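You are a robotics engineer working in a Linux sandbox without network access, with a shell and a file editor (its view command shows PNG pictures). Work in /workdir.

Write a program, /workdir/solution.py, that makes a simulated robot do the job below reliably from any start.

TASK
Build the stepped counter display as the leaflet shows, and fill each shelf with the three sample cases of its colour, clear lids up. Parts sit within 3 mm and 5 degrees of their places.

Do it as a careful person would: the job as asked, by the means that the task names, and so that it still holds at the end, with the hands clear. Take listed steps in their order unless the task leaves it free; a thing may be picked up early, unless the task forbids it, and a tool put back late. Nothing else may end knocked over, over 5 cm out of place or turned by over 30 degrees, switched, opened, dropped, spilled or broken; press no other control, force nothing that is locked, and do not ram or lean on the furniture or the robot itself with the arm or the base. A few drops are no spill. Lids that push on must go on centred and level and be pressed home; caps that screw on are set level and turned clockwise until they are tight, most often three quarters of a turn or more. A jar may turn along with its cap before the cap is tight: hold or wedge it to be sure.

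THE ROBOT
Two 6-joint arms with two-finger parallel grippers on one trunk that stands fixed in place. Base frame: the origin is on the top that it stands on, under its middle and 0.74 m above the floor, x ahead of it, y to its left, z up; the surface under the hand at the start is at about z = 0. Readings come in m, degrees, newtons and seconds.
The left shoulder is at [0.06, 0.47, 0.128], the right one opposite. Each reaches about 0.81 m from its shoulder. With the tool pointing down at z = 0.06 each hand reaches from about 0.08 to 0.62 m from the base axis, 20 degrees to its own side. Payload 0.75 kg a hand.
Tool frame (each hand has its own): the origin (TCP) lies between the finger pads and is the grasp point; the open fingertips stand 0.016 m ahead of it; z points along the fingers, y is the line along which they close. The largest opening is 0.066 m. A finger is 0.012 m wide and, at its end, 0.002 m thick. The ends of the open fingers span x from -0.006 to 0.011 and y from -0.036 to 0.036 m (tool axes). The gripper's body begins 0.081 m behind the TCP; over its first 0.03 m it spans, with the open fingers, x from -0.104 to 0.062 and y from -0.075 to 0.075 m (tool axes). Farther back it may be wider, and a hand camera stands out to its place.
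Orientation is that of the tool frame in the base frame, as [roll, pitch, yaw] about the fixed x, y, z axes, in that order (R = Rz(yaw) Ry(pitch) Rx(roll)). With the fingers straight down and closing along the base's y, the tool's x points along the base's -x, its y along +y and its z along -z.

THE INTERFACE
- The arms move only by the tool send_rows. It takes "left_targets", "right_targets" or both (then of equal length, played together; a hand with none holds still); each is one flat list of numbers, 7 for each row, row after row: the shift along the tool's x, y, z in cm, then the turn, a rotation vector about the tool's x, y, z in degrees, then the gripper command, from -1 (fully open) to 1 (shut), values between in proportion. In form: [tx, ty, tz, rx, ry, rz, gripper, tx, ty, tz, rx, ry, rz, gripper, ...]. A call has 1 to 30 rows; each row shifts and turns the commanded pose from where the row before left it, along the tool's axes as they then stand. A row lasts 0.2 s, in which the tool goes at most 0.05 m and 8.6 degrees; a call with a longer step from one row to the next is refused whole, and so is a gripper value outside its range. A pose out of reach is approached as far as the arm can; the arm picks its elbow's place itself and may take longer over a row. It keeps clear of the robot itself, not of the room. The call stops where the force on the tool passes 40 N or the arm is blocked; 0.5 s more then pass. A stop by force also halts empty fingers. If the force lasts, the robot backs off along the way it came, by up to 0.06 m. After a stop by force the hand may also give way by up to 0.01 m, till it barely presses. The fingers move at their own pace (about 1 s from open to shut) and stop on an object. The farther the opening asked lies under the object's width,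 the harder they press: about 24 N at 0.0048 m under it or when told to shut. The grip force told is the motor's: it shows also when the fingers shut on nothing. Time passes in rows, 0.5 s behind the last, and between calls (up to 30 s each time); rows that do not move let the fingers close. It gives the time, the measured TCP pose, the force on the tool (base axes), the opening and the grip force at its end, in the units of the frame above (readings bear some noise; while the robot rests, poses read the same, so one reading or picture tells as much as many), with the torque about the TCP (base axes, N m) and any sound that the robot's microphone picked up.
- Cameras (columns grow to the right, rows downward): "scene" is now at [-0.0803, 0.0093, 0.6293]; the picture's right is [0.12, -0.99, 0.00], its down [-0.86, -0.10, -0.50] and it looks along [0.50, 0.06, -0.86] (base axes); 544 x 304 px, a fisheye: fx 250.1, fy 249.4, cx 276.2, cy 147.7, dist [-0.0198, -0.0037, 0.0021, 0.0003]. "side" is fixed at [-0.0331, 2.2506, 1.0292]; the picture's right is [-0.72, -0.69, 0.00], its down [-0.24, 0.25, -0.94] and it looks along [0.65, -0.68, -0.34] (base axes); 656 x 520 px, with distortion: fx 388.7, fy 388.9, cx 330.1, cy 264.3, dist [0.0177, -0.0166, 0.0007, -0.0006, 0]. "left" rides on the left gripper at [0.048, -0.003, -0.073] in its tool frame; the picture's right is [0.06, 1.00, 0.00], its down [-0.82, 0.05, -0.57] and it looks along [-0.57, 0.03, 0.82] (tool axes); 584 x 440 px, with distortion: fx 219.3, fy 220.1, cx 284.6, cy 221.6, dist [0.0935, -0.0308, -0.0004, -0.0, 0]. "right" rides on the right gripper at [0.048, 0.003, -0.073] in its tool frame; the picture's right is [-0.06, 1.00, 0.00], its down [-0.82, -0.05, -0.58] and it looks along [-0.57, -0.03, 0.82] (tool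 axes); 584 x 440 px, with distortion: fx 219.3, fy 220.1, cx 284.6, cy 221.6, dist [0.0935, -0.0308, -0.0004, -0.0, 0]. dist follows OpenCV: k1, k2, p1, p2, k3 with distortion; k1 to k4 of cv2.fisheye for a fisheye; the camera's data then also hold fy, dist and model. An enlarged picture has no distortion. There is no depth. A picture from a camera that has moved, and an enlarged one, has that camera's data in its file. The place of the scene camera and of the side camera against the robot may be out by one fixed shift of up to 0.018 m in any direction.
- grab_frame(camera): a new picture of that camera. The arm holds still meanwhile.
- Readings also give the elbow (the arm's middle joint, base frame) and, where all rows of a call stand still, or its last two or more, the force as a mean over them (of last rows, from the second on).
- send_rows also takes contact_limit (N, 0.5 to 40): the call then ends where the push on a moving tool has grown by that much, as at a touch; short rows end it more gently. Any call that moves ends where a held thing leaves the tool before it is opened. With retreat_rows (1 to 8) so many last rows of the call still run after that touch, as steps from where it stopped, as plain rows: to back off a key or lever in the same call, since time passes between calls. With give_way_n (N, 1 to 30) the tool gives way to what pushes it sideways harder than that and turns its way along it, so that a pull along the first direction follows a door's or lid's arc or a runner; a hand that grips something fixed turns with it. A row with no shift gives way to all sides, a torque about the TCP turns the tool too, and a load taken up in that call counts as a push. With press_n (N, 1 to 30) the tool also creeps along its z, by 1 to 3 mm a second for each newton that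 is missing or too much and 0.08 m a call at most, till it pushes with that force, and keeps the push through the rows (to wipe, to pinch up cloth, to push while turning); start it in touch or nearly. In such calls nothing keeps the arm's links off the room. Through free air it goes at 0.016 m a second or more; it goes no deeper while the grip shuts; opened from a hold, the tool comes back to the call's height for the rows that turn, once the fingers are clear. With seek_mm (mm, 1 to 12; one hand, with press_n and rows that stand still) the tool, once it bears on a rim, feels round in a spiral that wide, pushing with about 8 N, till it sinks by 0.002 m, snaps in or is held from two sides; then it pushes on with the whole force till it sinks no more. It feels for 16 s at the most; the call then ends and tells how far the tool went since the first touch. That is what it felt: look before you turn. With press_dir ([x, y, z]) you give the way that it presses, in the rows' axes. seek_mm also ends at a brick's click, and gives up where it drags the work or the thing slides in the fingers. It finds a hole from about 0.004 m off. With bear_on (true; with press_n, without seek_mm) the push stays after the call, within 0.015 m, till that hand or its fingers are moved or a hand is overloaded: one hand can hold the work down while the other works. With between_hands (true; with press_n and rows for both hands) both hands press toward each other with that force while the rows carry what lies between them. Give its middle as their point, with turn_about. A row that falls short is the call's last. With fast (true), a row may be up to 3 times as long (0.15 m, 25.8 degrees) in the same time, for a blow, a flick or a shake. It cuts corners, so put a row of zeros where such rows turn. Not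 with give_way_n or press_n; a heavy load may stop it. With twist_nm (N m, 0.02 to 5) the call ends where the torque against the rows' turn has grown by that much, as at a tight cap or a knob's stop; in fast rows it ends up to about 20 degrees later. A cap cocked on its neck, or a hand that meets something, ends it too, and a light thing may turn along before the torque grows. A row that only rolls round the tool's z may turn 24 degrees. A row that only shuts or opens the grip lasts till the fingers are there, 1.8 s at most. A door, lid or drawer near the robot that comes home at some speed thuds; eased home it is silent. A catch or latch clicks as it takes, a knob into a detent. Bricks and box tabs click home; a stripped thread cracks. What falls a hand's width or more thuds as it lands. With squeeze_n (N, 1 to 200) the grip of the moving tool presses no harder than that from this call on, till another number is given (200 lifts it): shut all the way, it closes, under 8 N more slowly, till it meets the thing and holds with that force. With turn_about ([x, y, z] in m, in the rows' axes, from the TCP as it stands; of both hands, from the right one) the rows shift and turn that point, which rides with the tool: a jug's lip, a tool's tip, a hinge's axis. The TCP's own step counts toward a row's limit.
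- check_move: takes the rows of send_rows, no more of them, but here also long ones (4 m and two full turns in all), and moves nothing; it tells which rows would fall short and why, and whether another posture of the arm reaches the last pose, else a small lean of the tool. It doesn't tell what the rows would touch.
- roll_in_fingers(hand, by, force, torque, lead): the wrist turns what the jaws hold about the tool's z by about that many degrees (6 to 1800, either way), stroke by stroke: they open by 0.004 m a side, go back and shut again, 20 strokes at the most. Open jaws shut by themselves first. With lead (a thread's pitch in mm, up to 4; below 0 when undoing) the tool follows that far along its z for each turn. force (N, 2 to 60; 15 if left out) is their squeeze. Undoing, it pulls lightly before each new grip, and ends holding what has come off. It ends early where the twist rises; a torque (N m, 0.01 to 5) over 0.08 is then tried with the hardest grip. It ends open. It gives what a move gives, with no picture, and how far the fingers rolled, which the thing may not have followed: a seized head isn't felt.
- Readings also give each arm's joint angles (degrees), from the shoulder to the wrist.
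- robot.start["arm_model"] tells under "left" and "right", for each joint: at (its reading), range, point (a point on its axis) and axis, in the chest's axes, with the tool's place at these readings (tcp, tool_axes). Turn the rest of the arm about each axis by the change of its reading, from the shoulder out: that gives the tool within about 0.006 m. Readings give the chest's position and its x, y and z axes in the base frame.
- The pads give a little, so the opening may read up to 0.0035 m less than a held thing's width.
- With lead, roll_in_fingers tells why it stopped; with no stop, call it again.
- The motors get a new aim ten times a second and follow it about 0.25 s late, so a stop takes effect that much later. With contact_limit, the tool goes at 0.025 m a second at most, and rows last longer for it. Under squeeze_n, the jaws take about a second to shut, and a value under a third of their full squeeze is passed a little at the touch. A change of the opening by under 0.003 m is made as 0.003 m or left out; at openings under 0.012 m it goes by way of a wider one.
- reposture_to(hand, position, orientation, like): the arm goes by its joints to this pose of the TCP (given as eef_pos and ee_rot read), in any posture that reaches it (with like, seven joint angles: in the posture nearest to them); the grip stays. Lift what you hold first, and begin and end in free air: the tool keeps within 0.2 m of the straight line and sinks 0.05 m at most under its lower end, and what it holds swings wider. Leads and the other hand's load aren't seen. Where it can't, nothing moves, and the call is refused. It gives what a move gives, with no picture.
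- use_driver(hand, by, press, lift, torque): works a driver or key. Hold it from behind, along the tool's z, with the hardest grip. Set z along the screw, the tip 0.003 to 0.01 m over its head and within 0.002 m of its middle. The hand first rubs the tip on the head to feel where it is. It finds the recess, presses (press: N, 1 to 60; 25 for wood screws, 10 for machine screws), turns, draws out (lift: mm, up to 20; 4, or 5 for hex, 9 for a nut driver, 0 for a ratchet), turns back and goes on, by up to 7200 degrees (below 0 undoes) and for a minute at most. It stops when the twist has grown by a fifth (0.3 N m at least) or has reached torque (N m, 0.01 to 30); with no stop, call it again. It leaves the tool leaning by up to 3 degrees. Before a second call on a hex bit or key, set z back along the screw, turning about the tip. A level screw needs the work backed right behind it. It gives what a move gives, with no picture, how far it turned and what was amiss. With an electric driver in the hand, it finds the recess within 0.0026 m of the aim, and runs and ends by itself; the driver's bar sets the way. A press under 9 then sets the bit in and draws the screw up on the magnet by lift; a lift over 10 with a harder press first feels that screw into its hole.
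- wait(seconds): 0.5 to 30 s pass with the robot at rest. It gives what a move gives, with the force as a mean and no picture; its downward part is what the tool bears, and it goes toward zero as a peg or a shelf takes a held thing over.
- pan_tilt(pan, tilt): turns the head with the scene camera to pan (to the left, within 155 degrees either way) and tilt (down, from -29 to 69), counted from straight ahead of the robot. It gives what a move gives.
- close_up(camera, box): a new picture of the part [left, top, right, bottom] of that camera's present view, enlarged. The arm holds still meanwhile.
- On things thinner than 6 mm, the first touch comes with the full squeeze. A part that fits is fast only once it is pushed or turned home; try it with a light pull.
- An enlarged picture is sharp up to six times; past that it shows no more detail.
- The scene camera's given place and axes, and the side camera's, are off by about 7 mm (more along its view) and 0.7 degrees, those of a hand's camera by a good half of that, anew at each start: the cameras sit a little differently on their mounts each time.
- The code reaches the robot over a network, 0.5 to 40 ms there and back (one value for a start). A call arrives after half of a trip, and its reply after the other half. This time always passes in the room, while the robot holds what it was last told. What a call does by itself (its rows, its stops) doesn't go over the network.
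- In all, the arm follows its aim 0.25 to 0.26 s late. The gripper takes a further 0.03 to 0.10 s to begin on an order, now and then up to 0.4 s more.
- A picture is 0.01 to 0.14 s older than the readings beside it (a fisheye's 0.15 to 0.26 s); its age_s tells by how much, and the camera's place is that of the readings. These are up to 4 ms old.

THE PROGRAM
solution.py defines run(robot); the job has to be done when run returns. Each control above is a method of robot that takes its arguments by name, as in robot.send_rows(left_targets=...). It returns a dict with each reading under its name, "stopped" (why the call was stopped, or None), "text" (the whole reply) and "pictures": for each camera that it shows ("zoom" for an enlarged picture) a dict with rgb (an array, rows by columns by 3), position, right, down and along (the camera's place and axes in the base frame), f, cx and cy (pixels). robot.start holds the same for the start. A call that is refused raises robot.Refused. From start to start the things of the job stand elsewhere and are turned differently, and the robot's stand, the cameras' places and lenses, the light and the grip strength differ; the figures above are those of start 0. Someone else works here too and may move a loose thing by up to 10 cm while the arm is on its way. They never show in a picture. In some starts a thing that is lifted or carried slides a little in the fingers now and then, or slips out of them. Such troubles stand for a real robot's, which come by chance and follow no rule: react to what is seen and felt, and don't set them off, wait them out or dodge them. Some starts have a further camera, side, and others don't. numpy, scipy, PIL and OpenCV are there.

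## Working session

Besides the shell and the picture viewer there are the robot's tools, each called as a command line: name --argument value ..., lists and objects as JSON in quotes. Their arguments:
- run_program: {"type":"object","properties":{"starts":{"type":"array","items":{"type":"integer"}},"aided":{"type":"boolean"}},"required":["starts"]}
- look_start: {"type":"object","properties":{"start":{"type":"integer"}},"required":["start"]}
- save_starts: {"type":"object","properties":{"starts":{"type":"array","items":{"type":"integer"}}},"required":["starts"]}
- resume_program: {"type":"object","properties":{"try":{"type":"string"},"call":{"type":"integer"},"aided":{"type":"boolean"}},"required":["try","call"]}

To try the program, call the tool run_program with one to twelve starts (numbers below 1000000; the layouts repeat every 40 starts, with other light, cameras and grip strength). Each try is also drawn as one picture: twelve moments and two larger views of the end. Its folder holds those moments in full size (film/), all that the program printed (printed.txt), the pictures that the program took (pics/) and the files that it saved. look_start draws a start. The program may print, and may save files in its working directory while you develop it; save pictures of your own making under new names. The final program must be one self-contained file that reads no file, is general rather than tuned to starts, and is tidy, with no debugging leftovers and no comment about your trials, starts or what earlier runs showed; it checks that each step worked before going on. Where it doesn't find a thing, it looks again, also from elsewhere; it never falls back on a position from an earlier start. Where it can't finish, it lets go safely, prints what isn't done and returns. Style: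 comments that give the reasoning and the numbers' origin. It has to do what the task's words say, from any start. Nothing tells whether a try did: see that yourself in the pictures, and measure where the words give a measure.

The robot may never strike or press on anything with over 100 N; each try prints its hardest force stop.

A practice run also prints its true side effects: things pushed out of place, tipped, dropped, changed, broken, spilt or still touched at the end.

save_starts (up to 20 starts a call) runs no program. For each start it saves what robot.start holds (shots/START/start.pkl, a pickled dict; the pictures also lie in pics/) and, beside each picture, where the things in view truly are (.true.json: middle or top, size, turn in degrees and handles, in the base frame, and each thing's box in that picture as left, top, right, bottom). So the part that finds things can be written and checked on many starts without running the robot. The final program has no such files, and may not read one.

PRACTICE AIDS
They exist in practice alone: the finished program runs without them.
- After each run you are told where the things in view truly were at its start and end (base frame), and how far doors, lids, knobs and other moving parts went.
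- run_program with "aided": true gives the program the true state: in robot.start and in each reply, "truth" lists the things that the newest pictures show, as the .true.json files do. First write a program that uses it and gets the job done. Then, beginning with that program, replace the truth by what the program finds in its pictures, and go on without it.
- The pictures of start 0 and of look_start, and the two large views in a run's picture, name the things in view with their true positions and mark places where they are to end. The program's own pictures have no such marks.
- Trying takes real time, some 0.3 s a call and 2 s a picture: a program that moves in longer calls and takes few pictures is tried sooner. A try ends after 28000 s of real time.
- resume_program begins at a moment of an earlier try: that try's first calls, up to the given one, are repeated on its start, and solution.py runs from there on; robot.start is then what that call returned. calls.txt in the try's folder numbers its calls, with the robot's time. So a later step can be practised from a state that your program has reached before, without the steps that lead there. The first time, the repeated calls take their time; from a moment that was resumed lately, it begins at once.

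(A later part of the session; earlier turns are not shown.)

```bash
cd /workdir; cat src/f_scene.py
```

```text
from e_arm import *


# ------------------------------------------------------------------ finding the things

TABLE = np.array([[0.22, -0.56], [0.72, 0.56]])  # the part of the table's top where things are looked for
HOLDERS = {'cheek': (92, 8, 12), 'header': (8, 105, 25)}
# The parts, those first that hide others or stand free: name, colour and how many.
KINDS = [('shelf', 'yellow', 1), ('shelf', 'pink', 1), ('cheek', 'wood', 2), ('header', 'blue', 1), ('shelf', 'teal', 1),
         *(('case', colour, 3) for colour in STEPS)]
GRIPPED = {name for name, _, _ in KINDS}
LEVEL = spread((1, 1, 0.2), (0.05, 0.05, 0.5))  # how well a thing that stands level is known after a fit
SEATED = spread((0.4, 0.3, 0.2), (0.3, 0.1, 0.2))  # and a part on the display
# The share of a thing's edges that has to show where it is believed to be; about half of what a good view gives.
CLEAR = {'plinth': 0.38, 'cheek': 0.42, 'shelf': 0.5, 'case': 0.36, 'header': 0.45, 'tray': 0.4, 'easel': 0.25}


def on_table(point):
    return ((point[:2] > TABLE[0]) & (point[:2] < TABLE[1])).all()


class Scene:
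    """What is known of the things on the table. Their frame is that of the scene camera, set level."""

    def __init__(self, robot):
        self.robot = robot
        self.left, self.right = self.arms = Arm(robot, 'left'), Arm(robot, 'right')
        self.shapes = {'plinth': plinth_shape(), 'cheek': cheek_shape(), 'shelf': shelf_shape(), 'case': case_shape(),
                       'header': header_shape(), 'easel': easel_shape(),
                       'board': block_shape((-96, 96), (-103, 103), (0, BOARD))}
        self.things, self.views, self.doubted = [], [], []
        self.head = self.lens = self.white = None
        self.level = False

    def named(self, name, colour=None):
        return [thing for thing in self.things if thing.name == name and colour in (None, thing.colour)]

    @property
    def plinth(self):
        return self.named('plinth')[0]

    def blockers(self):
        return self.things + self.left.figure.bodies + self.right.figure.bodies

    def aim_head(self):
        # With this tilt the camera has the table's working part in the middle of its picture.
        self.robot.pan_tilt(pan=0, tilt=46)
        self.robot.wait(seconds=0.5)
        self.lens = self.robot.grab_frame(camera='scene')['pictures']['scene']
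        self.head = Body('head', local=pose(self.lens['position']))

    def scene_view(self, points, aspect=1.0, least=70):
        turn = pose(turn=camera_pose(self.lens)[:3, :3])
        box = box_around(carry(inv(self.head.T @ turn), points), self.lens, aspect, least)
        picture = self.robot.close_up(camera='scene', box=box)['pictures']['zoom']
        camera = Body('camera', local=pose(turn=camera_pose(picture)[:3, :3]), parent=self.head)
        if self.white is None:
            view = View(picture, camera)
            grid = np.stack(np.meshgrid(*np.linspace(*TABLE, 60).T, 0), -1)[:, :, 0]
            self.white = white_of(view.sample(view.rgb, view.project(grid)))
        return View(picture, camera, self.white)

    def hand_view(self, arm, points=None, least=130):
        """The hand camera's view of the points, or all of its view."""
        box = [0, 0, *arm.lens['rgb'].shape[1::-1]]
        if points is not None:
            eye = arm.mount.T @ pose(turn=arm.lens_pose[:3, :3])
            box = box_around(carry(inv(eye), points), arm.lens, box[3] / box[2], least)
        picture = self.robot.close_up(camera=arm.name, box=box)['pictures']['zoom']
        if arm.white is None:
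            arm.white = white_of(picture['rgb'].astype(float))
        camera = Body('camera', local=pose(turn=(inv(arm.reading.T) @ camera_pose(picture))[:3, :3]), parent=arm.mount)
        return View(picture, camera, arm.white)

    def find_fingers(self, arm):
        """The camera sits some mm off its given place; the open fingers show where it is."""
        fingers = arm.figure.fingers
        arm.note(self.robot.wait(seconds=0.5))
        view = self.hand_view(arm, carry(arm.hand.T, np.array(list(product((-15, 20), (-55, 55), (-5, 25)))) * MM))
        fit = Fit([(view, fingers)], {arm.mount: spread(4.5, 0.45)}, [])
        starts = [[pose(arm.lens_pose[:3, 3] + arm.lens_pose[:3, 2] * ahead * MM, rot('z', turn))]
                  for ahead, turn in product(range(-12, 13, 2), (-0.7, 0, 0.7))]
        return fit.search(view, fingers, 60, starts, keep=30).refine().quality()

    def wide_view(self):
        self.views.append(self.scene_view(np.array(list(product((0.12, 0.74), (-0.55, 0.55), (0,)))), 0.6))
        return self.views[-1]

    def closer(self, centre, reach):
        """A sharp view of everything within reach of the centre, from this survey's pictures if one has it."""
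        cube = np.array(list(product((-1, 1), (-1, 1), (-0.2, 0.4))))
        for view in self.views:
            if view.f > 700 and view.shows(centre + cube * reach):
                return view
        self.views.append(self.scene_view(centre + cube * max(1.1 * reach, 0.15)))
        return self.views[-1]

    def unexplained(self, view, thing):
        """The pixels of the thing's colour that no other thing accounts for, with letters and glints filled in."""
        # Wood and yellow are alike, and they also show in the print and in glints on other parts.
        others = [other for other in self.things if other.colour and not other.rides_on(thing)
                  and thing.colour in ('wood', 'yellow', other.colour)]
        size = 1 + int(view.f / 600)
        mask = cv2.morphologyEx(view.coloured(thing.colour).astype(np.uint8), cv2.MORPH_CLOSE, np.ones((4 * size - 1,) * 2))
        return mask & ~view.covered(others, grow=size)

    def blobs(self, thing):
        """Middles of the unexplained patches of the thing's colour, largest first."""
        patches = []
        for view in self.views:
            _, _, stats, middles = cv2.connectedComponentsWithStats(self.unexplained(view, thing))
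            points = view.on_level(middles[1:], thing.shape.middle[2])
            areas = stats[1:, cv2.CC_STAT_AREA] * (norm(points - view.camera.T[:3, 3]) / view.f) ** 2
            patches += [(a, p) for a, p in zip(areas, points) if a > 0.06 * thing.shape.radius ** 2 and on_table(p)]
        blobs = []
        for _, point in sorted(patches, key=lambda patch: -patch[0]):
            if all(norm(point - other) > 0.25 * thing.shape.radius + 0.005 for other in blobs):
                blobs.append(point)
        return blobs

    def colour_share(self, view, thing):
        """How much of what the view should show of a thing has its colour."""
        eye = view.camera.T[:3, 3]
        dots = carry(thing.T, thing.shape.painted)
        dots = dots[~hidden(dots, eye, [body for body in self.blockers() if body is not thing])]
        seen = view.sample(self.unexplained(view, thing), view.project(dots)[None]) if len(dots) else 0
        return np.sum(seen) / (len(dots) + 1)

    def family(self, thing):
        return [other for other in self.things if other.rides_on(thing) and other is not thing] + [thing]

    def floor_at(self, thing, point):
        """The height of what a thing stands on at this point: parts may be on a tray, the rest is on the table."""
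        trays = self.named('tray')
        on_tray = not trays[1:] or any((np.abs(carry(inv(tray.T), point)) < tray.shape.corners.max(0))[:2].all()
                                       for tray in trays)
        return TRAY_FLOOR * MM * (thing.name in GRIPPED and on_tray)

    def levelled(self, thing):
        """The thing's pose if it stands level on the table or its tray."""
        return flat(*thing.T[:2, 3], self.floor_at(thing, thing.T[:3, 3]), yaw_of(thing.T))

    def settle(self, thing):
        """Sets right what is certain about a thing's pose, so that small errors cannot add up; gives the rest's spread."""
        if thing.askew:
            return spread(2.5, 4)
        thing.local = self.levelled(thing) if thing.parent is None else thing.seat
        return LEVEL if thing.parent is None else SEATED

    def forget(self, thing):
        self.things = [other for other in self.things if not other.rides_on(thing)]

    def match(self, thing, view, starts, reach):
        """Fits a thing that is within reach of one of these poses, and tells how much of its edge shows."""
        bodies = self.family(thing)
        height, tilt = (1, 0.15) if self.level else (12, 0.6)
        thing.local = starts[len(starts) // 2]
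        fit = Fit([(view, bodies)], {thing: spread((300, 300, height), (tilt, tilt, 1000))}, {*self.blockers(), thing})
        radius = reach * view.f / norm(thing.T[:3, 3] - view.camera.T[:3, 3])
        colour = {}
        if thing.colour:
            # Where another thing is, this one may be hidden.
            others = view.covered([other for other in self.things if other.colour and other not in bodies])
            colour = dict(paint=self.unexplained(view, thing) + 0.5 * others,
                          judge=lambda: self.colour_share(view, thing) ** 2)
        fit.search(view, bodies, radius, [[start] for start in starts], **colour)
        # Now that the turn is right, a second search settles where along its long edges the thing lies.
        return fit.search(view, bodies, 30, keep=3, **colour).refine().quality()

    def turns(self, thing, view, centre):
        """The thing's poses at the centre, turned every way; from one to the next its ends move by 6 pixels."""
        step = min(6 * norm(centre - view.camera.T[:3, 3]) / (view.f * thing.shape.radius) / DEG, 15)
        period = 360 / len(thing.shape.alike) if not any(t.colour for t in self.family(thing)[:-1]) else 360
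        return [flat(*centre[:2], self.floor_at(thing, centre), yaw) for yaw in np.arange(0, period, step)]

    def find(self, thing, given=None):
        """Tries the unexplained patches of the thing's colour till it fits one. given: the only view to use."""
        shape, best = thing.shape, (0, thing.T)
        blobs = self.blobs(thing)[:5]
        # The near part of a thing may be hidden; then its middle lies nearer than that of its patch.
        for blob in blobs[:1] + [blob - (0.25 * shape.radius, 0, 0) for blob in blobs[:1]] + blobs[1:]:
            view = given or self.closer(blob, shape.radius + 0.01)
            quality = self.match(thing, view, self.turns(thing, view, blob), 0.015 + 0.35 * shape.radius)
            share = self.colour_share(view, thing)
            log(f'find {thing.name} {thing.colour} {(thing.T[:3, 3] / MM).round(1)} {yaw_of(thing.T):.0f} q{quality:.2f} c{share:.2f}')
            if share > 0.4 and quality > best[0] and on_table(thing.T[:3, 3]):
                best = quality, thing.T
            if best[0] > CLEAR[thing.name] + 0.12:
                break
        thing.local = best[1]
        return best[0] > CLEAR[thing.name]

    def find_new(self, name, colour, count=1, given=None):
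        while len(self.named(name, colour)) < count:
            thing = Body(name, self.shapes[name], colour=colour)
            if name in HOLDERS and not self.named('tray')[1:]:
                self.things.append(Body('holder', holder_shape(*HOLDERS[name]), parent=thing))
            if not self.find(thing, given):
                return self.forget(thing)
            self.things.append(thing)

    def refind(self, thing, reach):
        """Fits a thing, with all that is on it, within reach of where it was; tells whether it is there."""
        before = thing.local
        view = self.closer(thing.T[:3, 3], thing.shape.radius + reach) if thing.name != 'easel' else self.wide_view()
        turn = min(reach / thing.shape.radius / DEG, 30)
        starts = [before @ flat(0, 0, 0, yaw) for yaw in np.linspace(-turn, turn, 2 * int(turn / 3) + 3)]
        stayed = Fit([(view, self.family(thing))], {thing: 2 * LEVEL}, self.blockers()).refine().quality(), thing.local
        moved = self.match(thing, view, starts, reach), thing.local
        quality, thing.local = moved if moved[0] > stayed[0] + 0.04 else stayed
        share = self.colour_share(view, thing) if thing.colour else 1
        there = quality > CLEAR[thing.name] and share > 0.3
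        log(f'refind {thing.name} {thing.colour} q{quality:.2f} c{share:.2f}', show(inv(before) @ thing.local), '' if there else 'GONE')
        thing.local = self.levelled(thing) if there else before
        return there

    def check_display(self):
        """Doubts those of the display's uppermost parts that the scene camera does not see on their seats."""
        parts = self.family(self.plinth)[:-1]
        if parts:
            view = self.scene_view(np.concatenate([carry(part.T, part.shape.corners) for part in parts]))
            for part in parts:
                self.settle(part)
            fit = Fit([(view, parts + [self.plinth])], {self.plinth: LEVEL, **{part: SEATED for part in parts}},
                      self.blockers()).refine()
            log('display', [(part.name[:2], round(float(fit.quality(part)), 2)) for part in parts])
            for part in parts:
                bears = any(other.parent is part or (part.name == 'cheek' and other.name == 'shelf') for other in parts)
                if not bears and fit.quality(part) < CLEAR[part.name] and fit.tally(part)[1] > 10 and part not in self.doubted:
                    self.doubted.append(part)
                    part.seat = None

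    def survey(self):
        """Makes sure that each thing is where it was, and finds anew those that are not."""
        self.views = []
        self.wide_view()
        missing = []
        for thing in [thing for thing in self.things if thing.parent is None]:
            if not self.refind(thing, 0.008):
                missing.append(thing)
        for thing in missing:
            if thing.name in GRIPPED:
                self.forget(thing)
        for thing in missing:
            if thing.name not in GRIPPED and not self.refind(thing, 0.11) and thing is self.plinth:
                before = thing.local
                if not self.find(thing):
                    thing.local = before
                    raise Lost(thing)
        self.check_display()
        for kind in KINDS:
            self.find_new(*kind)

    def find_easel(self):
        """The leaflet stands between the robot and the work, facing away."""
        easel = Body('easel', self.shapes['easel'])
        starts = [flat(x, y, 0, yaw) for x, y, yaw in product(np.arange(0.24, 0.39, 0.028), np.arange(-0.24, 0.25, 0.03),
                                                              range(-18, 19, 3))]
        quality = self.match(easel, self.views[0], starts, 0.028)
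        log('easel', (easel.T[:3, 3] / MM).round(1), round(yaw_of(easel.T), 1), round(quality, 2))
        if quality > 0.25:
            self.things.append(easel)

    def find_tray(self, parts, half_y):
        """A tray lies under these parts and is turned as the first of them."""
        tray = Body('tray', tray_shape(half_y))
        centre = np.mean([part.T[:3, 3] for part in parts], 0)
        view = self.closer(centre, 0.17)
        starts = [flat(*centre[:2], 0, yaw_of(parts[0].T) + turn) for turn in range(-6, 7, 2)]
        quality = self.match(tray, view, starts, 0.14)
        log('tray', (tray.T[:3, 3] / MM).round(1), round(yaw_of(tray.T), 1), round(quality, 2))
        if quality > 0.25:
            self.things.append(tray)

    def level_head(self):
        """Corrects the scene camera's height and tilt: the things' sizes are known and they stand level,
        the plinth on the table and the rest on trays."""
        things = [thing for thing in self.things if thing.parent is None]
        fit = Fit([(view, [thing for thing in things if view.shows(thing.T[:3, 3])]) for view in self.views],
                  {self.head: spread((0, 0, 14), (0.8, 0.8, 0)),
                   **{thing: spread((30, 30, 0.2), (0.05, 0.05, 3)) for thing in things}}, self.blockers())
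        fit.believed[1:] = [flat(*thing.T[:2, 3], TRAY_FLOOR * MM * (thing.name != 'plinth'), yaw_of(thing.T))
                            for thing in things]
        fit.refine(((4, 1.8), (4, 1.5), (3, 1.0)))
        self.level = True
        log('head', (to_step(inv(fit.believed[0]) @ self.head.T) / [MM, MM, MM, DEG, DEG, DEG]).round(2))

    def first_survey(self):
        self.wide_view()
        for kind in [('plinth', 'wood')] + KINDS[:3]:
            self.find_new(*kind)
        self.level_head()
        self.find_easel()
        self.find_tray(self.named('cheek'), 150)
        self.find_new('header', 'blue')
        self.find_new('shelf', 'teal')
        self.find_tray(self.named('shelf') + self.named('header'), 120)
        for holder in self.named('holder'):
            holder.put(holder.T, min(self.named('tray'), key=lambda tray: gap(tray.T, holder.T)[0], default=None))
        for kind in KINDS:
            self.find_new(*kind)
```

```bash
cd /workdir; cat src/g_plan.py
```

```text
from f_scene import *


# ------------------------------------------------------------------ choosing grasps and paths

def holds(tips, headings, leans):
    """Tool poses in a thing's frame, each with a cost: later tips and larger leans are less liked."""
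    return [(grasp(tip, heading, lean), 0.03 * rank + 0.004 * abs(lean) + 0.25 * (lean < 0))
            for (rank, tip), heading, lean in product(enumerate(tips), headings, leans)]


# For each part: its width between the fingers, the openings to come in with, and the ways to hold it.
# The fingers close across faces that stay free when it is seated, near its centre of mass.
GRIPS = {
    'cheek': (6, (26,), holds([(-25, 0, 42), (-40, 0, 48), (-10, 0, 34)], (0, 180), (0, 8, 16, 24, 32))),
    'shelf': (48, (62, 57), holds([(0, 0, 3.5), (0, -15, 3.5), (0, -30, 3.5)], (90,), range(-30, 36, 5))),
    'case': (35, (52, 45), holds([(0, 0, 11)], (180,), range(0, 46, 5))),
    'header': (4, (24,), holds([(0, y, 52) for y in (0, -20, -40)], (90,), range(0, 46, 5))),
}
# The same for sliding: the plinth by a ridge, a shelf by the wall between two pockets.
SLIDES = {
    'plinth': (18.8, (40,), holds([(x, CHEEK_Y, 13.5) for x in (0, 35, -35, 70, -70)], (0, 180), (0, 12, 24))),
    'shelf': (17.6, (30,), holds([(0, 27, 7.5)], (0, 180), (16, 24, 32, 40))),
}
# The hardest poses (0: of the left hand, 1: of the right) in the plinth's frame, for its two stands. The left arm
# sets the cheeks, with the grooves pointing at it. Then the right arm sets the shelves, their length pointing at
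# it, and the left arm fills them from the front.
STAND_JOBS = {
    True: [(0, grasp((-25, y, BOARD + 42), 0, 16)) for y in (-CHEEK_Y, CHEEK_Y)],
    False: [(1, grasp((STEPS[colour][0], 0, BOARD + STEPS[colour][1] + 3.5), -90, 25)) for colour in ('pink', 'yellow')]
    + [(0, grasp((STEPS['yellow'][0], y, BOARD + STEPS['yellow'][1] + 15), 180, 35)) for y in POCKETS[:2]],
}
WALL = Body('wall', block_shape((-300, 900), (-700, -585), (0, 900)))


class Planner(Scene):
    def bulky(self, arm):
        """What the whole arm has to stay well clear of."""
        other = self.left if arm is self.right else self.right
        return self.named('easel') + [WALL] + other.figure.bodies

    def parts(self, but=None):
        return [thing for thing in self.things if thing.name != 'easel' and thing is not but]

    def ease(self, arm, T, opening, parts=None):
        """How well the arm can stand with its hand at T: 1 with room to spare, below 0 not at all."""
        ease = min(arm.chain.slack(arm.chain.joints(T)) / 18, 1)
        if ease > 0:
            ease = min(ease, (arm.room(T, opening, self.bulky(arm), 28) - 8) / 20)
        if ease > 0:
            ease = min(ease, (arm.room(T, opening, self.parts() if parts is None else parts, 5) - 0.5) / 4.5)
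        return ease

    def choose(self, arm, thing, seat):
        """The best way for the arm to take a thing and to set it on its seat.

        Gives the merit, the hand's pose in the thing's frame, the opening, and the seat as the thing will be turned.
        """
        _, openings, ways = GRIPS[thing.name]
        best = (0, None, None, None)
        for hold, cost in sorted(ways, key=lambda way: way[1]):
            if 1 - cost <= best[0]:
                break
            set_down, last = max(((self.ease(arm, seat @ turn @ hold, openings[-1], self.parts(thing)), turn)
                                  for turn in thing.shape.alike), key=lambda option: option[0])
            if set_down <= 0:
                continue
            for first, (rank, opening) in product(thing.shape.alike, enumerate(openings)):
                take = self.ease(arm, thing.T @ first @ hold, opening)
                merit = (0.7 * min(take, set_down) + 0.15 * (take + set_down)) * (1 - cost - 0.1 * rank)
                if take > 0 and merit > best[0]:
                    best = merit, first @ hold, opening, seat @ last @ inv(first)
        return best

    def load_of(self, arm):
        return (arm.held.shape, inv(arm.hand.T) @ arm.held.T) if arm.held else None

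    def hover_over(self, arm, T, least=30):
        """The lowest pose over T from which the arm's unknown errors cannot bring it into touch with anything."""
        for height in np.arange(least, 121, 10) * MM:
            above = arm.chain.raised(T, T[2, 3] + height)
            if arm.room(above, arm.asked, self.parts(arm.held), 16, self.load_of(arm)) >= 16:
                break
        return above

    def route(self, arm, goal):
        """Poses that lead straight up, over and straight down to the goal: the lowest way with 25 mm to spare, or the roomiest."""
        chain, start = arm.chain, arm.hand.T
        obstacles, load = self.parts(arm.held) + self.bulky(arm), self.load_of(arm)
        options = []
        for height in max(start[2, 3], goal[2, 3]) + np.array([0, 0.02, 0.04, 0.06, 0.09, 0.12, 0.15]):
            up, down = ([chain.raised(T, z) for z in np.linspace(T[2, 3], height, int((height - T[2, 3]) / 0.05) + 2)[1:]]
                        for T in (start, goal))
            over = [chain.tool(q) for q in chain.between(chain.joints(up[-1]), chain.joints(down[-1]), 20, 10)]
            room = 25
            for T in up[1:] + over + down[1:]:
                room = arm.room(T, arm.asked, obstacles, room, load)
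            options.append((room - 20 * height, up + down[::-1] + [goal]))
            if room >= 25:
                break
        return max(options, key=lambda option: option[0])[1]

    # ---- where the plinth should stand, and how it gets there

    def plinth_room(self, T):
        """How far (mm) the plinth's board at T is from trays, easel and loose things."""
        others = [thing for thing in self.things if not thing.rides_on(self.plinth) and thing.name != 'holder']
        return clearance([Body('board', self.shapes['board'], T)], others, 12 * MM) / MM

    def reach_slack(self, T, for_cheeks):
        """How well the arms' joints do their work on the plinth at T (1: ample, 0: tight)."""
        return min(self.arms[k].chain.slack(self.arms[k].chain.joints(T @ hand)) for k, hand in STAND_JOBS[for_cheeks]) / 40

    def stand_merit(self, T, for_cheeks):
        """The same, with the arms' room beside the leaflet taken into account."""
        room = min(self.arms[k].room(T @ hand, 45, self.named('easel'), 40) for k, hand in STAND_JOBS[for_cheeks])
        return min(self.reach_slack(T, for_cheeks), (room - 8) / 32)

    def best_stand(self, for_cheeks):
        """The merit of the free pose of the plinth that best suits the arms, and that pose."""
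        yaws = range(-90, -19, 10) if for_cheeks else range(110, 171, 10)
        stands = [flat(x, y, 0, yaw) for x, y, yaw in product(np.arange(0.42, 0.57, 0.01), np.arange(-0.1, 0.06, 0.01), yaws)]
        best = (-np.inf, None)
        for merit, T in sorted(((self.reach_slack(T, for_cheeks), T) for T in stands), key=lambda stand: -stand[0]):
            if merit <= best[0]:
                break
            merit = min(merit, (self.plinth_room(T) - 4) / 8 + 0.3)
            if merit > best[0]:
                best = max(best, (min(merit, self.stand_merit(T, for_cheeks)), T), key=lambda stand: stand[0])
        return best

    def plinth_way(self, goal, turn):
        """Poses of the plinth from here to the goal, turning by so many degrees and dodging what is near."""
        start, enough = self.plinth.T, min(self.plinth_room(goal), 6)
        count = int(max(gap(start, goal)[0] / 15, abs(turn) / 10)) + 1
        dodges = sorted((np.array([x, y, 0]) * MM for x, y in product(range(0, 25, 6), range(-30, 31, 5))), key=norm)
        way = [start]
        for part in np.arange(1, count + 1) / count:
            T = flat(*(start[:2, 3] * (1 - part) + goal[:2, 3] * part), 0, yaw_of(start) + turn * part)
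            best = (-np.inf, T)
            for dodge in dodges:
                room = self.plinth_room(shifted(T, dodge)) - 0.05 * norm(dodge) / MM
                best = max(best, (room, shifted(T, dodge)), key=lambda option: option[0])
                if room > enough - 0.1:
                    break
            way.append(best[1])
        return way

    def best_stroke(self, thing, way):
        """The arm and the hold that slide a thing farthest along its way, and how many steps of it they manage."""
        _, (opening,), ways = SLIDES[thing.name]
        fixed = [other for other in self.parts() if not other.rides_on(thing)]
        riders = [Body(rider.name, rider.shape, way[0] @ inv(thing.T) @ rider.T) for rider in self.family(thing)[:-1]]
        best = (0, None, None, 0)
        for arm, (hold, cost), turn in product(self.arms, ways, thing.shape.alike):
            hands = [T @ turn @ hold for T in way]
            postures = np.array([arm.chain.joints(T) for T in hands])
            fine = np.array([arm.chain.slack(q) > 6 for q in postures])
            fine[1:] &= np.abs(np.diff(postures, axis=0)).max(1) < 40
            count = np.cumprod(fine).sum() - 1
            if count - cost <= best[0] or self.ease(arm, hands[0], opening, fixed + riders) < 0.3:
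                continue
            count = next((k for k in range(count) if self.ease(arm, hands[k + 1], opening, fixed) < 0.3), count)
            if count - cost > best[0]:
                best = count - cost, arm, turn @ hold, count
        return best[1:]

    def plinth_turn(self, goal, period):
        """Which way round to turn the plinth: the one that leaves least undone, then the one with fewer strokes."""
        short = wrap(yaw_of(goal) - yaw_of(self.plinth.T), period)
        options = []
        for turn in (short, short - np.sign(short) * period):
            way, strokes, count = self.plinth_way(goal, turn), 0, 1
            while count and len(way) > 1:
                count = self.best_stroke(self.plinth, way)[2]
                way, strokes = way[count:], strokes + 1
            options.append((max(len(way), 2), strokes, abs(turn), turn))
        return min(options)[-1]

    def best_push(self, easel, far):
        """The arm, and its poses before and after, that push the easel back by so many mm with shut fingers.

        They touch the board low down, lest it tip, and at its middle, lest it turn.
        """
        best = (0, None, None, None)
        for arm, z, heading, lean in product(self.arms, (25, 50), (0, 180), range(-30, 31, 10)):
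            # The board leans back by 30 degrees, and a fingertip reaches 6 mm from its middle.
            touch = grasp((6 - z * np.tan(30 * DEG), 0, z), heading, lean)
            before, after = (easel.T @ shifted(touch, (ahead * MM, 0, 0)) for ahead in (18, -far))
            merit = min(self.ease(arm, before, 0), arm.chain.slack(arm.chain.joints(after)) / 18) * (1 - z / 200)
            if merit > best[0] and arm.room(after, 0, self.parts(), 5) >= 5:
                best = merit, arm, before, after
        return best[1:]
```

```bash
cd /workdir; cat src/h_work.py
```

```text
from g_plan import *


# ------------------------------------------------------------------ looking with the hands, taking and moving

DEPTHS = {'cheek': RIDGE - BOARD, 'shelf': 10, 'case': 6, 'header': 20 + TONGUE}  # mm from first touch to home


class Worker(Planner):
    def parking(self, arm):
        """Beside the work, out of the scene camera's way."""
        return pose((0.33, 0.5 if arm is self.left else -0.42, 0.27), DOWN)

    def wake(self):
        for arm in self.arms:
            arm.reposture(shifted(arm.reading.T, UP * max(0.01, 0.24 - arm.reading.T[2, 3])))
            arm.follow([self.parking(arm)])
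        self.aim_head()
        for arm in self.arms:
            # Where the fingers do not stand out, the hand turns to have another background.
            for turn in (0, -30 * arm.side, 30 * arm.side, -60 * arm.side):
                arm.follow([self.parking(arm) @ flat(0, 0, 0, turn)])
                quality = self.find_fingers(arm)
                log('fingers', round(quality, 2), show(arm.mount.local @ pose(-arm.lens_pose[:3, 3])))
                if quality > 0.6:
                    break

    def travel(self, arm, goal):
        other = self.left if arm is self.right else self.right
        for mover, T in ((other, self.parking(other)), (arm, goal)):
            if mover is arm or gap(mover.hand.T, T)[0] > 40:
                way = self.route(mover, T)
                mover.bias.rest = 0
                mover.follow(way, step_mm=30)

    def park(self):
        for arm in sorted(self.arms, key=lambda arm: -gap(arm.hand.T, self.parking(arm))[0]):
            if gap(arm.hand.T, self.parking(arm))[0] > 40:
                self.travel(arm, self.parking(arm))

    def look(self, arm, target, first=False, site=None):
        """Measures the hand, and what it holds, against the target and the things round it.

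        first: the hand has come a long way, so its bias is known only roughly. site: points to enlarge. On
        the display the scene camera enlarges them too: it sees them from the side, which the hand's cannot.
        """
        arm.note(self.robot.wait(seconds=0.5))
        blockers = [body for body in self.blockers() if body is not arm.hand]
        held = [arm.held] if arm.held else []
        around = [thing for thing in self.things if (thing.colour or thing.name == 'tray') and not thing.rides_on(arm.hand)
                  and gap(thing.T, target.T)[0] * MM < 0.05 + target.shape.radius + max(thing.shape.radius, 0.08)]
        own, others, found = [self.hand_view(arm)], [], []
        if site is not None:
            if target.rides_on(self.plinth):
                others.append(self.scene_view(site, least=90))
                around = [thing for thing in around if thing.rides_on(self.plinth)]
            own.append(self.hand_view(arm, site))
        free = {thing: self.settle(thing) for thing in around}
        free[arm.hand] = arm.bias.doubt(arm.reading.T) if first else spread(2, 0.8)
        unsure = [thing for thing in around if thing.askew]
        sure = [thing for thing in around if not thing.askew]
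        group = [target] + [thing for thing in sure if thing.rides_on(target)]

        def hunt(node, doubt, *sights, good=0.0, wider=1.0):
            """Hunts for one pose; up to twice more, ever wider, while what is found is not good."""
            for _ in range(3):
                fit = Fit([(view, bodies) for views, bodies in sights for view in views], {node: doubt}, blockers).hunt()
                found.append(fit.results[:3])
                if fit.refine().quality() >= good:
                    return
                doubt = doubt * wider

        def fit_all():
            return Fit([(view, around + held) for view in own + others], free, blockers).refine()

        if others:
            hunt(self.plinth, spread((4, 4, 0.2), (0.05, 0.05, 1.5)), (others, sure))
        if held:
            # A held thing can slide along the pads and turn between them, but no more.
            arm.pads.local = from_step(to_step(arm.pads.local) * (1, 0, 1, 0, 1, 0))
            free[arm.pads] = spread((3, 0.25, 3), (0.4, 4, 0.4))
            hunt(arm.pads, free[arm.pads], (own, held), good=CLEAR[arm.held.name] + 0.1, wider=(2, 1, 2, 1, 2, 1))
        hunt(arm.hand, free[arm.hand], (own[:1], sure), (others, held), good=0.5, wider=1.5)
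        for thing in unsure:
            hunt(thing, free[thing], (own + others, [thing]))
        fit = fit_all()
        if fit.quality(*group) < CLEAR[target.name] + 0.05 and target.parent is None:
            hunt(target, spread((8, 8, 0.2), (0.05, 0.05, 6)), (own + others, group))
            fit = fit_all()
        log(f'look {arm.name} {target.name} q{fit.quality(*group):.2f} all{fit.quality():.2f}', found,
            f'held{fit.quality(arm.held):.2f}' if arm.held else '', 'by',
            show(inv(arm.bias.true(arm.reading.T)) @ arm.hand.T), show(arm.pads.local @ pose(-TIP)) if arm.held else '')
        self.last_fit = fit
        for bodies in [group] + [held] * len(held):
            if fit.quality(*bodies) < CLEAR[bodies[0].name]:
                raise Lost(bodies[0])
        arm.remember_bias()
        return fit

    def come_to(self, arm, thing, hold, opening):
        """Brings the open fingers round a thing."""
        def look(first):
            small = thing.name == 'case' or thing.askew
            self.look(arm, thing, first, carry(thing.T, 1.5 * thing.shape.corners) if small else None)

        arm.asked = opening
        # From low down the camera sees little of the plinth but one straight ridge, which leaves the pose open.
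        self.travel(arm, self.hover_over(arm, thing.T @ hold, 100 if thing is self.plinth else 30))
        look(True)
        above = carry(thing.T, thing.shape.corners)[:, 2].max() - carry(thing.T @ hold, TIP)[2]
        near = shifted(thing.T @ hold, UP * (min(above, 0.012) + 0.012))
        arm.descend(near)
        arm.steer(near, 1.5, 1.0)
        look(False)
        arm.steer(shifted(thing.T @ hold, UP * 0.008), 1.0, 1.5, 3)
        arm.steer(thing.T @ hold, 1.0, 2.5, 3)
        log('at', thing.name, show(inv(thing.T @ hold) @ arm.hand.T))

    def take(self, arm, thing, hold, opening, width):
        self.come_to(arm, thing, hold, opening)
        if gap(arm.hand.T, thing.T @ hold)[0] > 5:
            raise Trouble(f'the fingers do not get round the {thing.name}')
        arm.grip(0)
        log('opening', arm.opening)
        # A finger that reaches down beside the plinth's board holds its edge, 5.5 mm outside the ridge.
        if not (arm.feels(width) or thing is self.plinth and arm.feels(width + 5.5)):
            arm.grip(opening)
            raise Trouble(f'the fingers missed the {thing.name}')

    def slide(self, thing, way):
        """Slides a thing along its way as far as one hold allows."""
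        arm, hold, count = self.best_stroke(thing, way)
        if not count:
            raise Trouble(f'no hand can slide the {thing.name}')
        log('stroke', arm.name, show(hold), count, len(way) - 1)
        width, (opening,), _ = SLIDES[thing.name]
        self.take(arm, thing, hold, opening, width)
        lead = np.zeros(6)
        try:
            for first in range(1, count + 1, 2):
                hands = [T @ hold for T in way[first:count + 1][:2]]
                arm.follow(hands, lead, step_mm=8)
                # The soft joints trail under the friction; the next move leads by as much.
                lead = (lead + 0.7 * (arm.joints_for(hands[-1]) - arm.motors.joints(arm.reading.T))).clip(-4, 4)
                log('  drag', show(inv(hands[-1]) @ arm.hand.T), lead.round(1), arm.opening)
        finally:
            arm.relax()
            thing.local = arm.hand.T @ inv(hold)
            thing.local = self.levelled(thing)
            arm.grip(opening)
            arm.shift((0, 0, 30))
        self.park()
        self.views = []
        if not self.refind(thing, 0.02):
            raise Lost(thing)

    def fetch(self, arm, thing, hold, opening):
        self.take(arm, thing, hold, opening, GRIPS[thing.name][0])
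        # The pads have centred the thing and set it square to them; along them it stays as it stood.
        seen = to_step(inv(thing.T @ hold) @ arm.hand.T) * (1, 0, 1, 0, 1, 0)
        arm.origin, arm.pads.local = (thing.T, thing.parent), pose(TIP)
        thing.put(arm.hand.T @ inv(hold @ from_step(seen)), arm.pads)
        arm.held = thing
        arm.shift((0, 0, 35), step_mm=6)
        log('lifted', arm.opening, show(thing.T))

    def lower(self, arm, aim):
        """Lets the held part down toward the aim till it is there or rests on something. Tells how high it is."""
        part, stalled = arm.held, 0
        height = (part.T[2, 3] - aim[2, 3]) / MM
        track = []
        # The shoulder sticks and slips, so the hand may stand still for 4 mm of command; 7 mm push with 3 N.
        while stalled < 7 and height > 0.8:
            miss = (aim[:3, 3] - part.T[:3, 3]) * (1, 1, 0) / MM
            arm.push(0.7 * unit(miss) * max(norm(miss) - 0.3, 0) * (stalled < 4) - 2 * UP)
            sunk = height - (part.T[2, 3] - aim[2, 3]) / MM
            stalled, height = max(0, stalled + 1.8 - sunk), height - sunk
            track.append(show(inv(aim) @ part.T)[:3])
        log('  lower', *track[-7:])
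        return height

    def insert(self, arm, base, seat):
        """Sets the held part on its seat, given in the frame of the base."""
        part, depth = arm.held, DEPTHS[arm.held.name]

        # A shelf's seat is 2 mm from the riser behind it, so it keeps off till it is lower than the riser's top.
        aside = 5 * (part.name == 'shelf')

        def aim(height=0, forward=0):
            return shifted(base.T @ seat, (UP * height + base.T[:3, 0] * forward) * MM)

        def hand_for(T):
            return T @ inv(part.T) @ arm.hand.T

        def look(first=False):
            self.look(arm, base, first, np.r_[carry(aim(), part.shape.corners), carry(part.T, part.shape.corners)])
            log('  seen', show(inv(aim()) @ part.T))
            if self.ease(arm, hand_for(aim()), GRIPS[part.name][0], []) < -0.3:
                raise BadHold(f'the {part.name} has turned too far in the fingers')

        self.travel(arm, self.hover_over(arm, hand_for(aim(0, aside))))
        look(True)
        for _ in range(8):
            arm.descend(hand_for(aim(depth + 9, aside)))
            arm.steer(aim(depth + 9, aside), 1.5, 0.5, 4, body=part)
            look()
            arm.steer(aim(depth + 6), 0.5, 0.6, 4, body=part, upright=0.15)
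            height = self.lower(arm, aim())
            look()
            if (carry(part.T, part.shape.corners) - carry(aim(), part.shape.corners))[:, 2].max() < min(depth - 3, 7) * MM:
                return
            arm.shift((0, 0, depth + 12 - height), 6)
        raise BadHold(f'the {part.name} does not go in')

    def let_go(self, arm, T, base):
        """Leaves the held part, which should come to rest at T, on the base (None: on the table or a tray)."""
        part = arm.held
        arm.relax()
        arm.grip(GRIPS[part.name][1][-1])
        part.put(T, base)
        part.seat = arm.held = None
        arm.shift((0, 0, 25))

    def put_back(self, arm):
        """Sets the held part down where it was taken."""
        part, (T, base) = arm.held, arm.origin
        hand = T @ inv(part.T) @ arm.hand.T
        self.travel(arm, self.hover_over(arm, hand))
        arm.steer(shifted(T, UP * 0.03), 0.7, 0.7, body=part)
        self.lower(arm, T)
        self.let_go(arm, T, base)

    def inspect(self, arm, part, base, seat, first=False):
        """Looks closely at a part on the display; if it sits on its seat, that is noted."""
        self.look(arm, part, first, carry(part.T, part.shape.corners))
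        seat = min((seat @ turn for turn in part.shape.alike), key=lambda T: gap(base.T @ T, part.T)[1])
        shift, turn = gap(base.T @ seat @ pose(part.shape.middle), part.T @ pose(part.shape.middle))
        log('PLACED', part.name, part.colour, show(inv(base.T @ seat) @ part.T), round(shift, 1), round(turn, 1))
        # A part is either in its recess, within a millimetre, or on its rim; so this leaves room for measuring.
        if shift < 2.3 and turn < 3.5:
            part.parent, part.seat, part.local = base, seat, seat
        return part.seat is not None
```

```bash
cd /workdir; cat src/i_build.py; cat dev/harness.py; cat dev/ins.py; cat dev/lg dev/tr; cat dev/ov.py
```

```text
from h_work import *


# ------------------------------------------------------------------ the job

class Builder(Worker):
    def __init__(self, robot):
        super().__init__(robot)
        self.easel_start, self.stand = None, None
        self.carrying = None  # the base and the seat for the part that a hand holds

    def places(self):
        """The places that are still empty, in the leaflet's order: kind of part, what it sits on, and where."""
        wanted = [('cheek', 'wood', self.plinth, (0, y, BOARD)) for y in (-CHEEK_Y, CHEEK_Y)]
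        wanted += [('shelf', colour, self.plinth, (x, 0, BOARD + tread)) for colour, (x, tread) in STEPS.items()]
        for colour in STEPS:
            shelf = next(iter(self.named('shelf', colour)), None)
            wanted += [('case', colour, shelf, (0, y, POCKET_FLOOR)) for y in POCKETS]
        wanted += [('header', 'blue', self.plinth, (FORK_X, 0, BOARD + FORK_FLOOR - TONGUE))]
        return [(name, colour, base, pose(np.array(at) * MM)) for name, colour, base, at in wanted
                if not any(part.parent is base and part.seat is not None and norm(part.seat[:3, 3] / MM - at) < 1
                           for part in self.named(name, colour))]

    def make_room(self):
        """Where the leaflet leaves the arms too little room, it is pushed back by 35 mm, well within 5 cm."""
        for easel in self.named('easel'):
            if self.easel_start is None:
                if min(self.best_stand(for_cheeks)[0] for for_cheeks in (True, False)) > 0.1:
                    return
                self.easel_start = easel.T
            for _ in range(3):
                left = 35 - gap(self.easel_start, easel.T)[0]
                log('easel', show(inv(self.easel_start) @ easel.T))
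                if left < 7:
                    return
                arm, before, after = self.best_push(easel, min(left, 22))
                if arm is None:
                    return
                arm.asked = 0
                self.travel(arm, self.hover_over(arm, before, 60))
                self.look(arm, self.plinth, True)
                arm.steer(shifted(before, UP * 0.02), 2, 2)
                arm.steer(before, 2, 2, 3)
                arm.follow([after], step_mm=4)
                arm.steer(after, 2, 3, 3)
                log('pushed', show(inv(after) @ arm.hand.T))
                arm.follow([before, shifted(before, UP * 0.04)], step_mm=10)
                easel.local = shifted(easel.T, -easel.T[:3, 0] * min(left, 22) * MM)
                self.park()
                self.views = []
                if not self.refind(easel, 0.025):
                    raise Lost(easel)

    def stand_plinth(self, for_cheeks):
        """Slides and turns the plinth to where both arms can work on it."""
        plinth = self.plinth
        merit, goal = self.best_stand(for_cheeks)
        bare = len(self.family(plinth)) == 1
        turn = self.plinth_turn(goal, 180 if bare else 360)
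        log('stand', round(merit, 2), show(goal), turn)
        for _ in range(6):
            if abs(turn) < 12 and self.stand_merit(flat(*plinth.T[:3, 3], yaw_of(goal) - turn), for_cheeks) > merit - 0.08:
                break
            way = self.plinth_way(goal, turn)
            if not self.best_stroke(plinth, way)[2]:
                break
            self.slide(plinth, way)
            rest = turn - wrap(yaw_of(plinth.T) - yaw_of(way[0]) - turn / 2) - turn / 2
            turn = rest + wrap(yaw_of(goal) - yaw_of(plinth.T) - rest, 180 if bare else 360)
            log('  now', show(plinth.T), turn)
        if bare:
            plinth.local = min((plinth.T @ half for half in plinth.shape.alike), key=lambda T: gap(T, goal)[1])
        self.stand = for_cheeks

    def pull_near(self, shelf):
        """Slides a shelf sideways toward the robot, as far as there is room for it and 72 mm at most."""
        toward = -shelf.T[:3, 0] * np.sign(shelf.T[0, 0])
        others = [thing for thing in self.parts(shelf) if thing.name != 'tray']
        way = [shelf.T]
        while len(way) < 7:
            ghost = Body('shelf', shelf.shape, shifted(way[-1], toward * 0.012))
            if clearance([ghost], others, 0.02) < 0.018:
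                break
            way.append(ghost.T)
        self.slide(shelf, way)

    def pick(self, name, colour, seat):
        """Of the loose parts of this kind and the two arms, the pair that does best: arm, part and way."""
        parts = [part for part in self.named(name, colour) if part.seat is None]
        if not parts:
            self.search(name, colour)
            parts = [part for part in self.named(name, colour) if part.seat is None]
        # What lies askew on the display is in the way of the others.
        parts = [part for part in parts if part.askew] or parts
        options = []
        for part in parts:
            for arm in sorted(self.arms, key=lambda arm: norm(arm.chain.shoulder - part.T[:3, 3])):
                options.append((arm, part, self.choose(arm, part, seat)))
                if options[-1][2][0] > 0.15:
                    break
        return max(options, key=lambda option: option[2][0])

    def fill(self, name, colour, base, seat):
        """Does one step toward filling this place."""
        arm = next((arm for arm in self.arms if arm.held), None)
        if arm is None:
            arm, part, (merit, hold, opening, T) = self.pick(name, colour, base.T @ seat)
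            log('FILL', name, colour, show(seat)[:3], arm.name, round(merit, 2), show(part.T), hold is not None and show(hold))
            if name == 'shelf' and merit < 0.15 and norm(self.right.chain.shoulder - part.T[:3, 3]) > 0.55 and not part.askew:
                return self.pull_near(part)
            if not merit:
                self.stand = None
                raise Trouble(f'no hand can bring the {colour} {name} to its place')
            if part.askew:
                arm.asked = opening
                self.travel(arm, self.hover_over(arm, part.T @ hold))
                if self.inspect(arm, part, base, seat, True):
                    return
            self.carrying = base, inv(base.T) @ T
            self.fetch(arm, part, hold, opening)
        part, (base, seat) = arm.held, self.carrying
        self.insert(arm, base, seat)
        self.let_go(arm, base.T @ seat, base)
        self.inspect(arm, part, base, seat)

    def search(self, name, colour):
        """Looks for a missing part with the scene camera, then with the hands' cameras from above."""
        count = len(self.named(name, colour)) + 1
        self.park()
        self.survey()
        lookouts = [(self.left, 0.33, 0.3), (self.left, 0.5, 0.33), (self.left, 0.47, 0.05),
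                    (self.right, 0.47, -0.1), (self.right, 0.33, -0.33), (self.right, 0.5, -0.35)]
        for arm, x, y in lookouts:
            if len(self.named(name, colour)) >= count:
                return
            hands = [grasp((x / MM, y / MM, z), heading, 0) for z in (140, 190, 240) for heading in range(0, 360, 30)]
            hands = [T for T in hands if self.ease(arm, T, arm.asked) > 0.4 and arm.room(T, arm.asked, self.parts(), 30) >= 30]
            if hands:
                # The camera looks past the fingers, so it should stand on their side that faces the table's middle.
                self.travel(arm, min(hands, key=lambda T: T[2, 3] + 0.1 * T[:3, 0] @ unit(T[:3, 3] - (0.47, 0, 0))))
                arm.note(self.robot.wait(seconds=0.5))
                self.views = [self.hand_view(arm)]
                self.find_new(name, colour, count, self.views[0])
        if len(self.named(name, colour)) < count:
            raise Trouble(f'the {colour} {name} is nowhere to be seen')

    def step(self):
        """Does the next piece of the job; tells whether there was one."""
        if not self.places():
            self.park()
            self.survey()
        if not self.places():
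            return False
        name, colour, base, seat = self.places()[0]
        if name in ('cheek', 'shelf') and self.stand != (name == 'cheek') and not any(arm.held for arm in self.arms):
            self.park()
            self.survey()
            self.make_room()
            self.stand_plinth(name == 'cheek')
        else:
            self.fill(name, colour, base, seat)
        return True

    def clear_hands(self, put_back):
        """Takes both hands away from the work. A part that is still held stays so, or is put back."""
        for arm in self.arms:
            arm.note(self.robot.wait(seconds=0.5))
            if arm.held and not arm.feels(GRIPS[arm.held.name][0]):
                self.forget(arm.held)
                arm.held = None
            if gap(arm.hand.T, self.parking(arm))[0] > 40:
                arm.shift((0, 0, 40), 6)
            if arm.held and put_back:
                self.put_back(arm)
        self.park()

    def recover(self, trouble):
        lost = trouble.thing if isinstance(trouble, Lost) else None
        self.clear_hands(isinstance(trouble, BadHold) or any(lost is arm.held for arm in self.arms if arm.held))
        if lost and lost.askew:
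            self.forget(lost)
        self.survey()

    def build(self):
        self.wake()
        self.first_survey()
        trouble, troubles, fewest = None, 0, len(self.places())
        while troubles < 8:
            self.checkpoint()
            try:
                if trouble:
                    self.recover(trouble)
                    trouble = None
                if not self.step():
                    return
            except Trouble as new:
                log('TROUBLE', new)
                print('Trying again:', new)
                trouble, troubles = new, troubles + 1
            if len(self.places()) < fewest:
                troubles, fewest = 0, len(self.places())
        raise trouble

    def checkpoint(self):
        pass

    def finish(self):
        """Sets down what a hand still holds and gets both clear; tells what is not done."""
        for _ in range(3):
            try:
                self.clear_hands(True)
                break
            except (Trouble, self.robot.Refused) as trouble:
                print('While letting go:', trouble)
        if not self.named('plinth'):
            return ['everything']
        return [f'{colour} {name}' for name, colour, _, _ in self.places()]


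def run(robot):
    builder = Builder(robot)
    try:
        builder.build()
    except (Trouble, robot.Refused) as trouble:
        print('Giving up:', trouble)
    undone = builder.finish()
    print('Not in place: ' + ', '.join(undone) if undone else 'The display is built and filled.')
# development wrapper: counts calls, saves state, looks (for offline replay) and overlays
import sys,pickle,os,traceback; sys.path.insert(0,'/workdir/src'); sys.path.insert(0,'/workdir/dev')
import c_vision
from dv import *
class Proxy:
    def __init__(s,robot,n=0): s.__dict__.update(robot=robot,n=n,start=robot.start,Refused=robot.Refused,last=robot.start,tape=None)
    def __getattr__(s,name):
        if name.startswith('__'): raise AttributeError(name)
        def f(**k):
            s.n+=1; s.last=r=getattr(s.robot,name)(**k)
            if s.tape is not None: s.tape.append(pack(r))
            return r
        return f
    def __reduce__(s): return (int,())
def pack(r):
    r={k:v for k,v in r.items() if k!='text'}
    if r.get('pictures'): r['pictures']={c:{**m,'rgb':cv2.imencode('.png',m['rgb'])[1]} for c,m in r['pictures'].items()}
    return r
def dumps(s,*extra):
    views,s.views=s.views,[]
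    for o in (s,*s.arms):
        if o.lens is not None: o.lens={**o.lens,'rgb':np.zeros(o.lens['rgb'].shape[:2]+(0,))}
    b=pickle.dumps((s,*extra)); s.views=views; return b
def save(s,tag):
    open(f'state_{tag}.pkl','wb').write(dumps(s,s.robot.n)); log('STATE',tag,'call',s.robot.n)
def rdir(run):
    run=str(run); n,_,st=run.partition(':'); return glob.glob(f'/workdir/runs/{int(n):03d}_start{st or "*"}')[0]
def load_state(robot,run,tag):
    s,n=pickle.load(open(f'{rdir(run)}/state_{tag}.pkl','rb')); s.robot=Proxy(robot,n); renew(s)
    for a in s.arms: a.robot=s.robot
    return s
class Tape:
    def __init__(s,t): s.t=list(t)
    def __getattr__(s,name):
        def f(**k):
            r=dict(s.t.pop(0))
            if r.get('pictures'): r['pictures']={c:{**m,'rgb':cv2.imdecode(m['rgb'],1)} for c,m in r['pictures'].items()}
            return r
        return f
def load_look(run,k):
    b,tape=pickle.load(open(f'{rdir(run)}/look{k:03d}.pkl','rb')); s,a,kw=pickle.loads(b); s.robot=Tape(tape); return renew(s),a,kw
K=[0]
def picture(fit,label=''):
    ims=[draw(v,fit.pieces,label,1.4) for v,_ in fit.sights]
    H=max(i.shape[0] for i in ims); return np.hstack([np.pad(i,((0,H-i.shape[0]),(0,0),(0,0))) for i in ims])
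def watch(cls):
    look=cls.look
    def wrapped(self,*a,**k):
        K[0]+=1; self.last_fit=None; b=dumps(self,a,k); self.robot.tape=[]; log('   ov',K[0],'after call',self.robot.n)
        try: return look(self,*a,**k)
        finally:
            pickle.dump((b,self.robot.tape),open(f'look{K[0]:03d}.pkl','wb')); self.robot.tape=None
            if self.last_fit: cv2.imwrite(f'ov{K[0]:03d}.jpg',picture(self.last_fit,f'{K[0]} {a[1].name}')); self.last_fit=None
    cls.look=wrapped
    def checkpoint(self): self.count=getattr(self,'count',0)+1; save(self,str(self.count))
    cls.checkpoint=checkpoint
def guarded(f):
    def run(robot):
        try: f(robot)
        except Exception: print(traceback.format_exc()[-900:])
    return run
def renew(s):
    import d_shapes as D
    new={n:getattr(D,n+'_shape')() for n in('plinth','cheek','shelf','case','header','easel')}; s.shapes.update(new)
    for t in s.things:
        if t.name in new: t.shape=new[t.name]
        if not hasattr(t,'seat'): t.seat=pose((0,np.sign(t.local[1,3])*.088,.008)) if t.name=='cheek' else None
        if t.seat is not None and t.name=='cheek': t.seat[2,3]=D.BOARD*MM
        if t.seat is not None and t.name=='shelf': t.seat[2,3]=(D.BOARD+D.STEPS[t.colour][1])*MM
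    return s
# ins.py KIND RUN... : each lowering of that kind of part: believed x,y near first touch -> seen after
import sys,glob,re,numpy as np
kind=sys.argv[1]; depth={'cheek':12,'shelf':10,'case':6,'header':30}[kind]; n=ok=0; V='v' in sys.argv
for run in [r for r in sys.argv[2:] if r!='v']:
  for f in sorted(glob.glob(f'/workdir/runs/{int(run):03d}_start*/log.txt')):
    cur=None; low=None; out=[]
    for l in open(f):
        w=l.split()
        if w[0]=='FILL': cur=w[1]; low=None; out+=['|']*(cur==kind)
        if cur!=kind: continue
        if w[0]=='lower': low=np.array([eval(x) for x in re.findall(r'\[.*?\]',l)])
        elif w[0]=='seen' and low is not None:
            s=eval(l[l.index('['):]); good=s[2]+86*abs(np.radians(s[4 if kind=='cheek' else 3]))*(kind!='case')<min(depth-3,7)
            n+=1; ok+=good; t=low[np.argmin(abs(low[:,2]-depth+1))] if len(low) else [9,9]
            out.append(f'{t[0]},{t[1]}>'+('ok' if good else 'X')+(f'{s[0]},{s[1]},{s[2]},{s[3]},{s[4]}'.join('()') if V or not good else '')); low=None
    print(f.split('/')[3][1:].replace('_start',':'),*out)
print(ok,'of',n)
#!/bin/bash
# lg RUN[:start] [pattern] : the log without steering lines
r=${1%%:*}; s='*'; [[ $1 == *:* ]] && s=${1##*:}
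grep -v "steer\|   ov \|  drag" /workdir/runs/$(printf %03d $r)_start$s/log.txt | grep -E "${2:-.}" | sed 's/, / /g' | cut -c1-${3:-210}
#!/bin/bash
# tr RUN:start [lines before] [max troubles]: the log lines before each trouble
r=${1%%:*}; s=${1##*:}
grep -v "steer\|  drag\|^refind.* $\|^find" /workdir/runs/$(printf %03d $r)_start$s/log.txt | awk '/^   ov/{o="["$2"] ";next}{print o $0;o=""}' | grep -m ${3:-99} -B${2:-4} TROUBLE | sed 's/, / /g' | cut -c1-${4:-200}
# python3 ov.py RUN[:start] n n ... [r]   (r: replay the looks with the present code)
from harness import *
import time,a_geom
ks=[int(k) for k in sys.argv[2:] if k!='r']; ims=[]
for k in ks:
    if 'r' in sys.argv:
        import h_work; h_work.log=print
        s,a,kw=load_look(sys.argv[1],k); t=time.time(); im=picture(s.look(*a,**kw),f'{k} {a[1].name}'); print('  %.1fs'%(time.time()-t))
    else: im=cv2.imread(f'{rdir(sys.argv[1])}/ov{k:03d}.jpg')
    ims+=[im[:,i:i+584] for i in range(0,im.shape[1],584)]
sheet(ims,2 if len(ims)<5 else 3,scale=1 if len(ims)<5 else 0.8)
```

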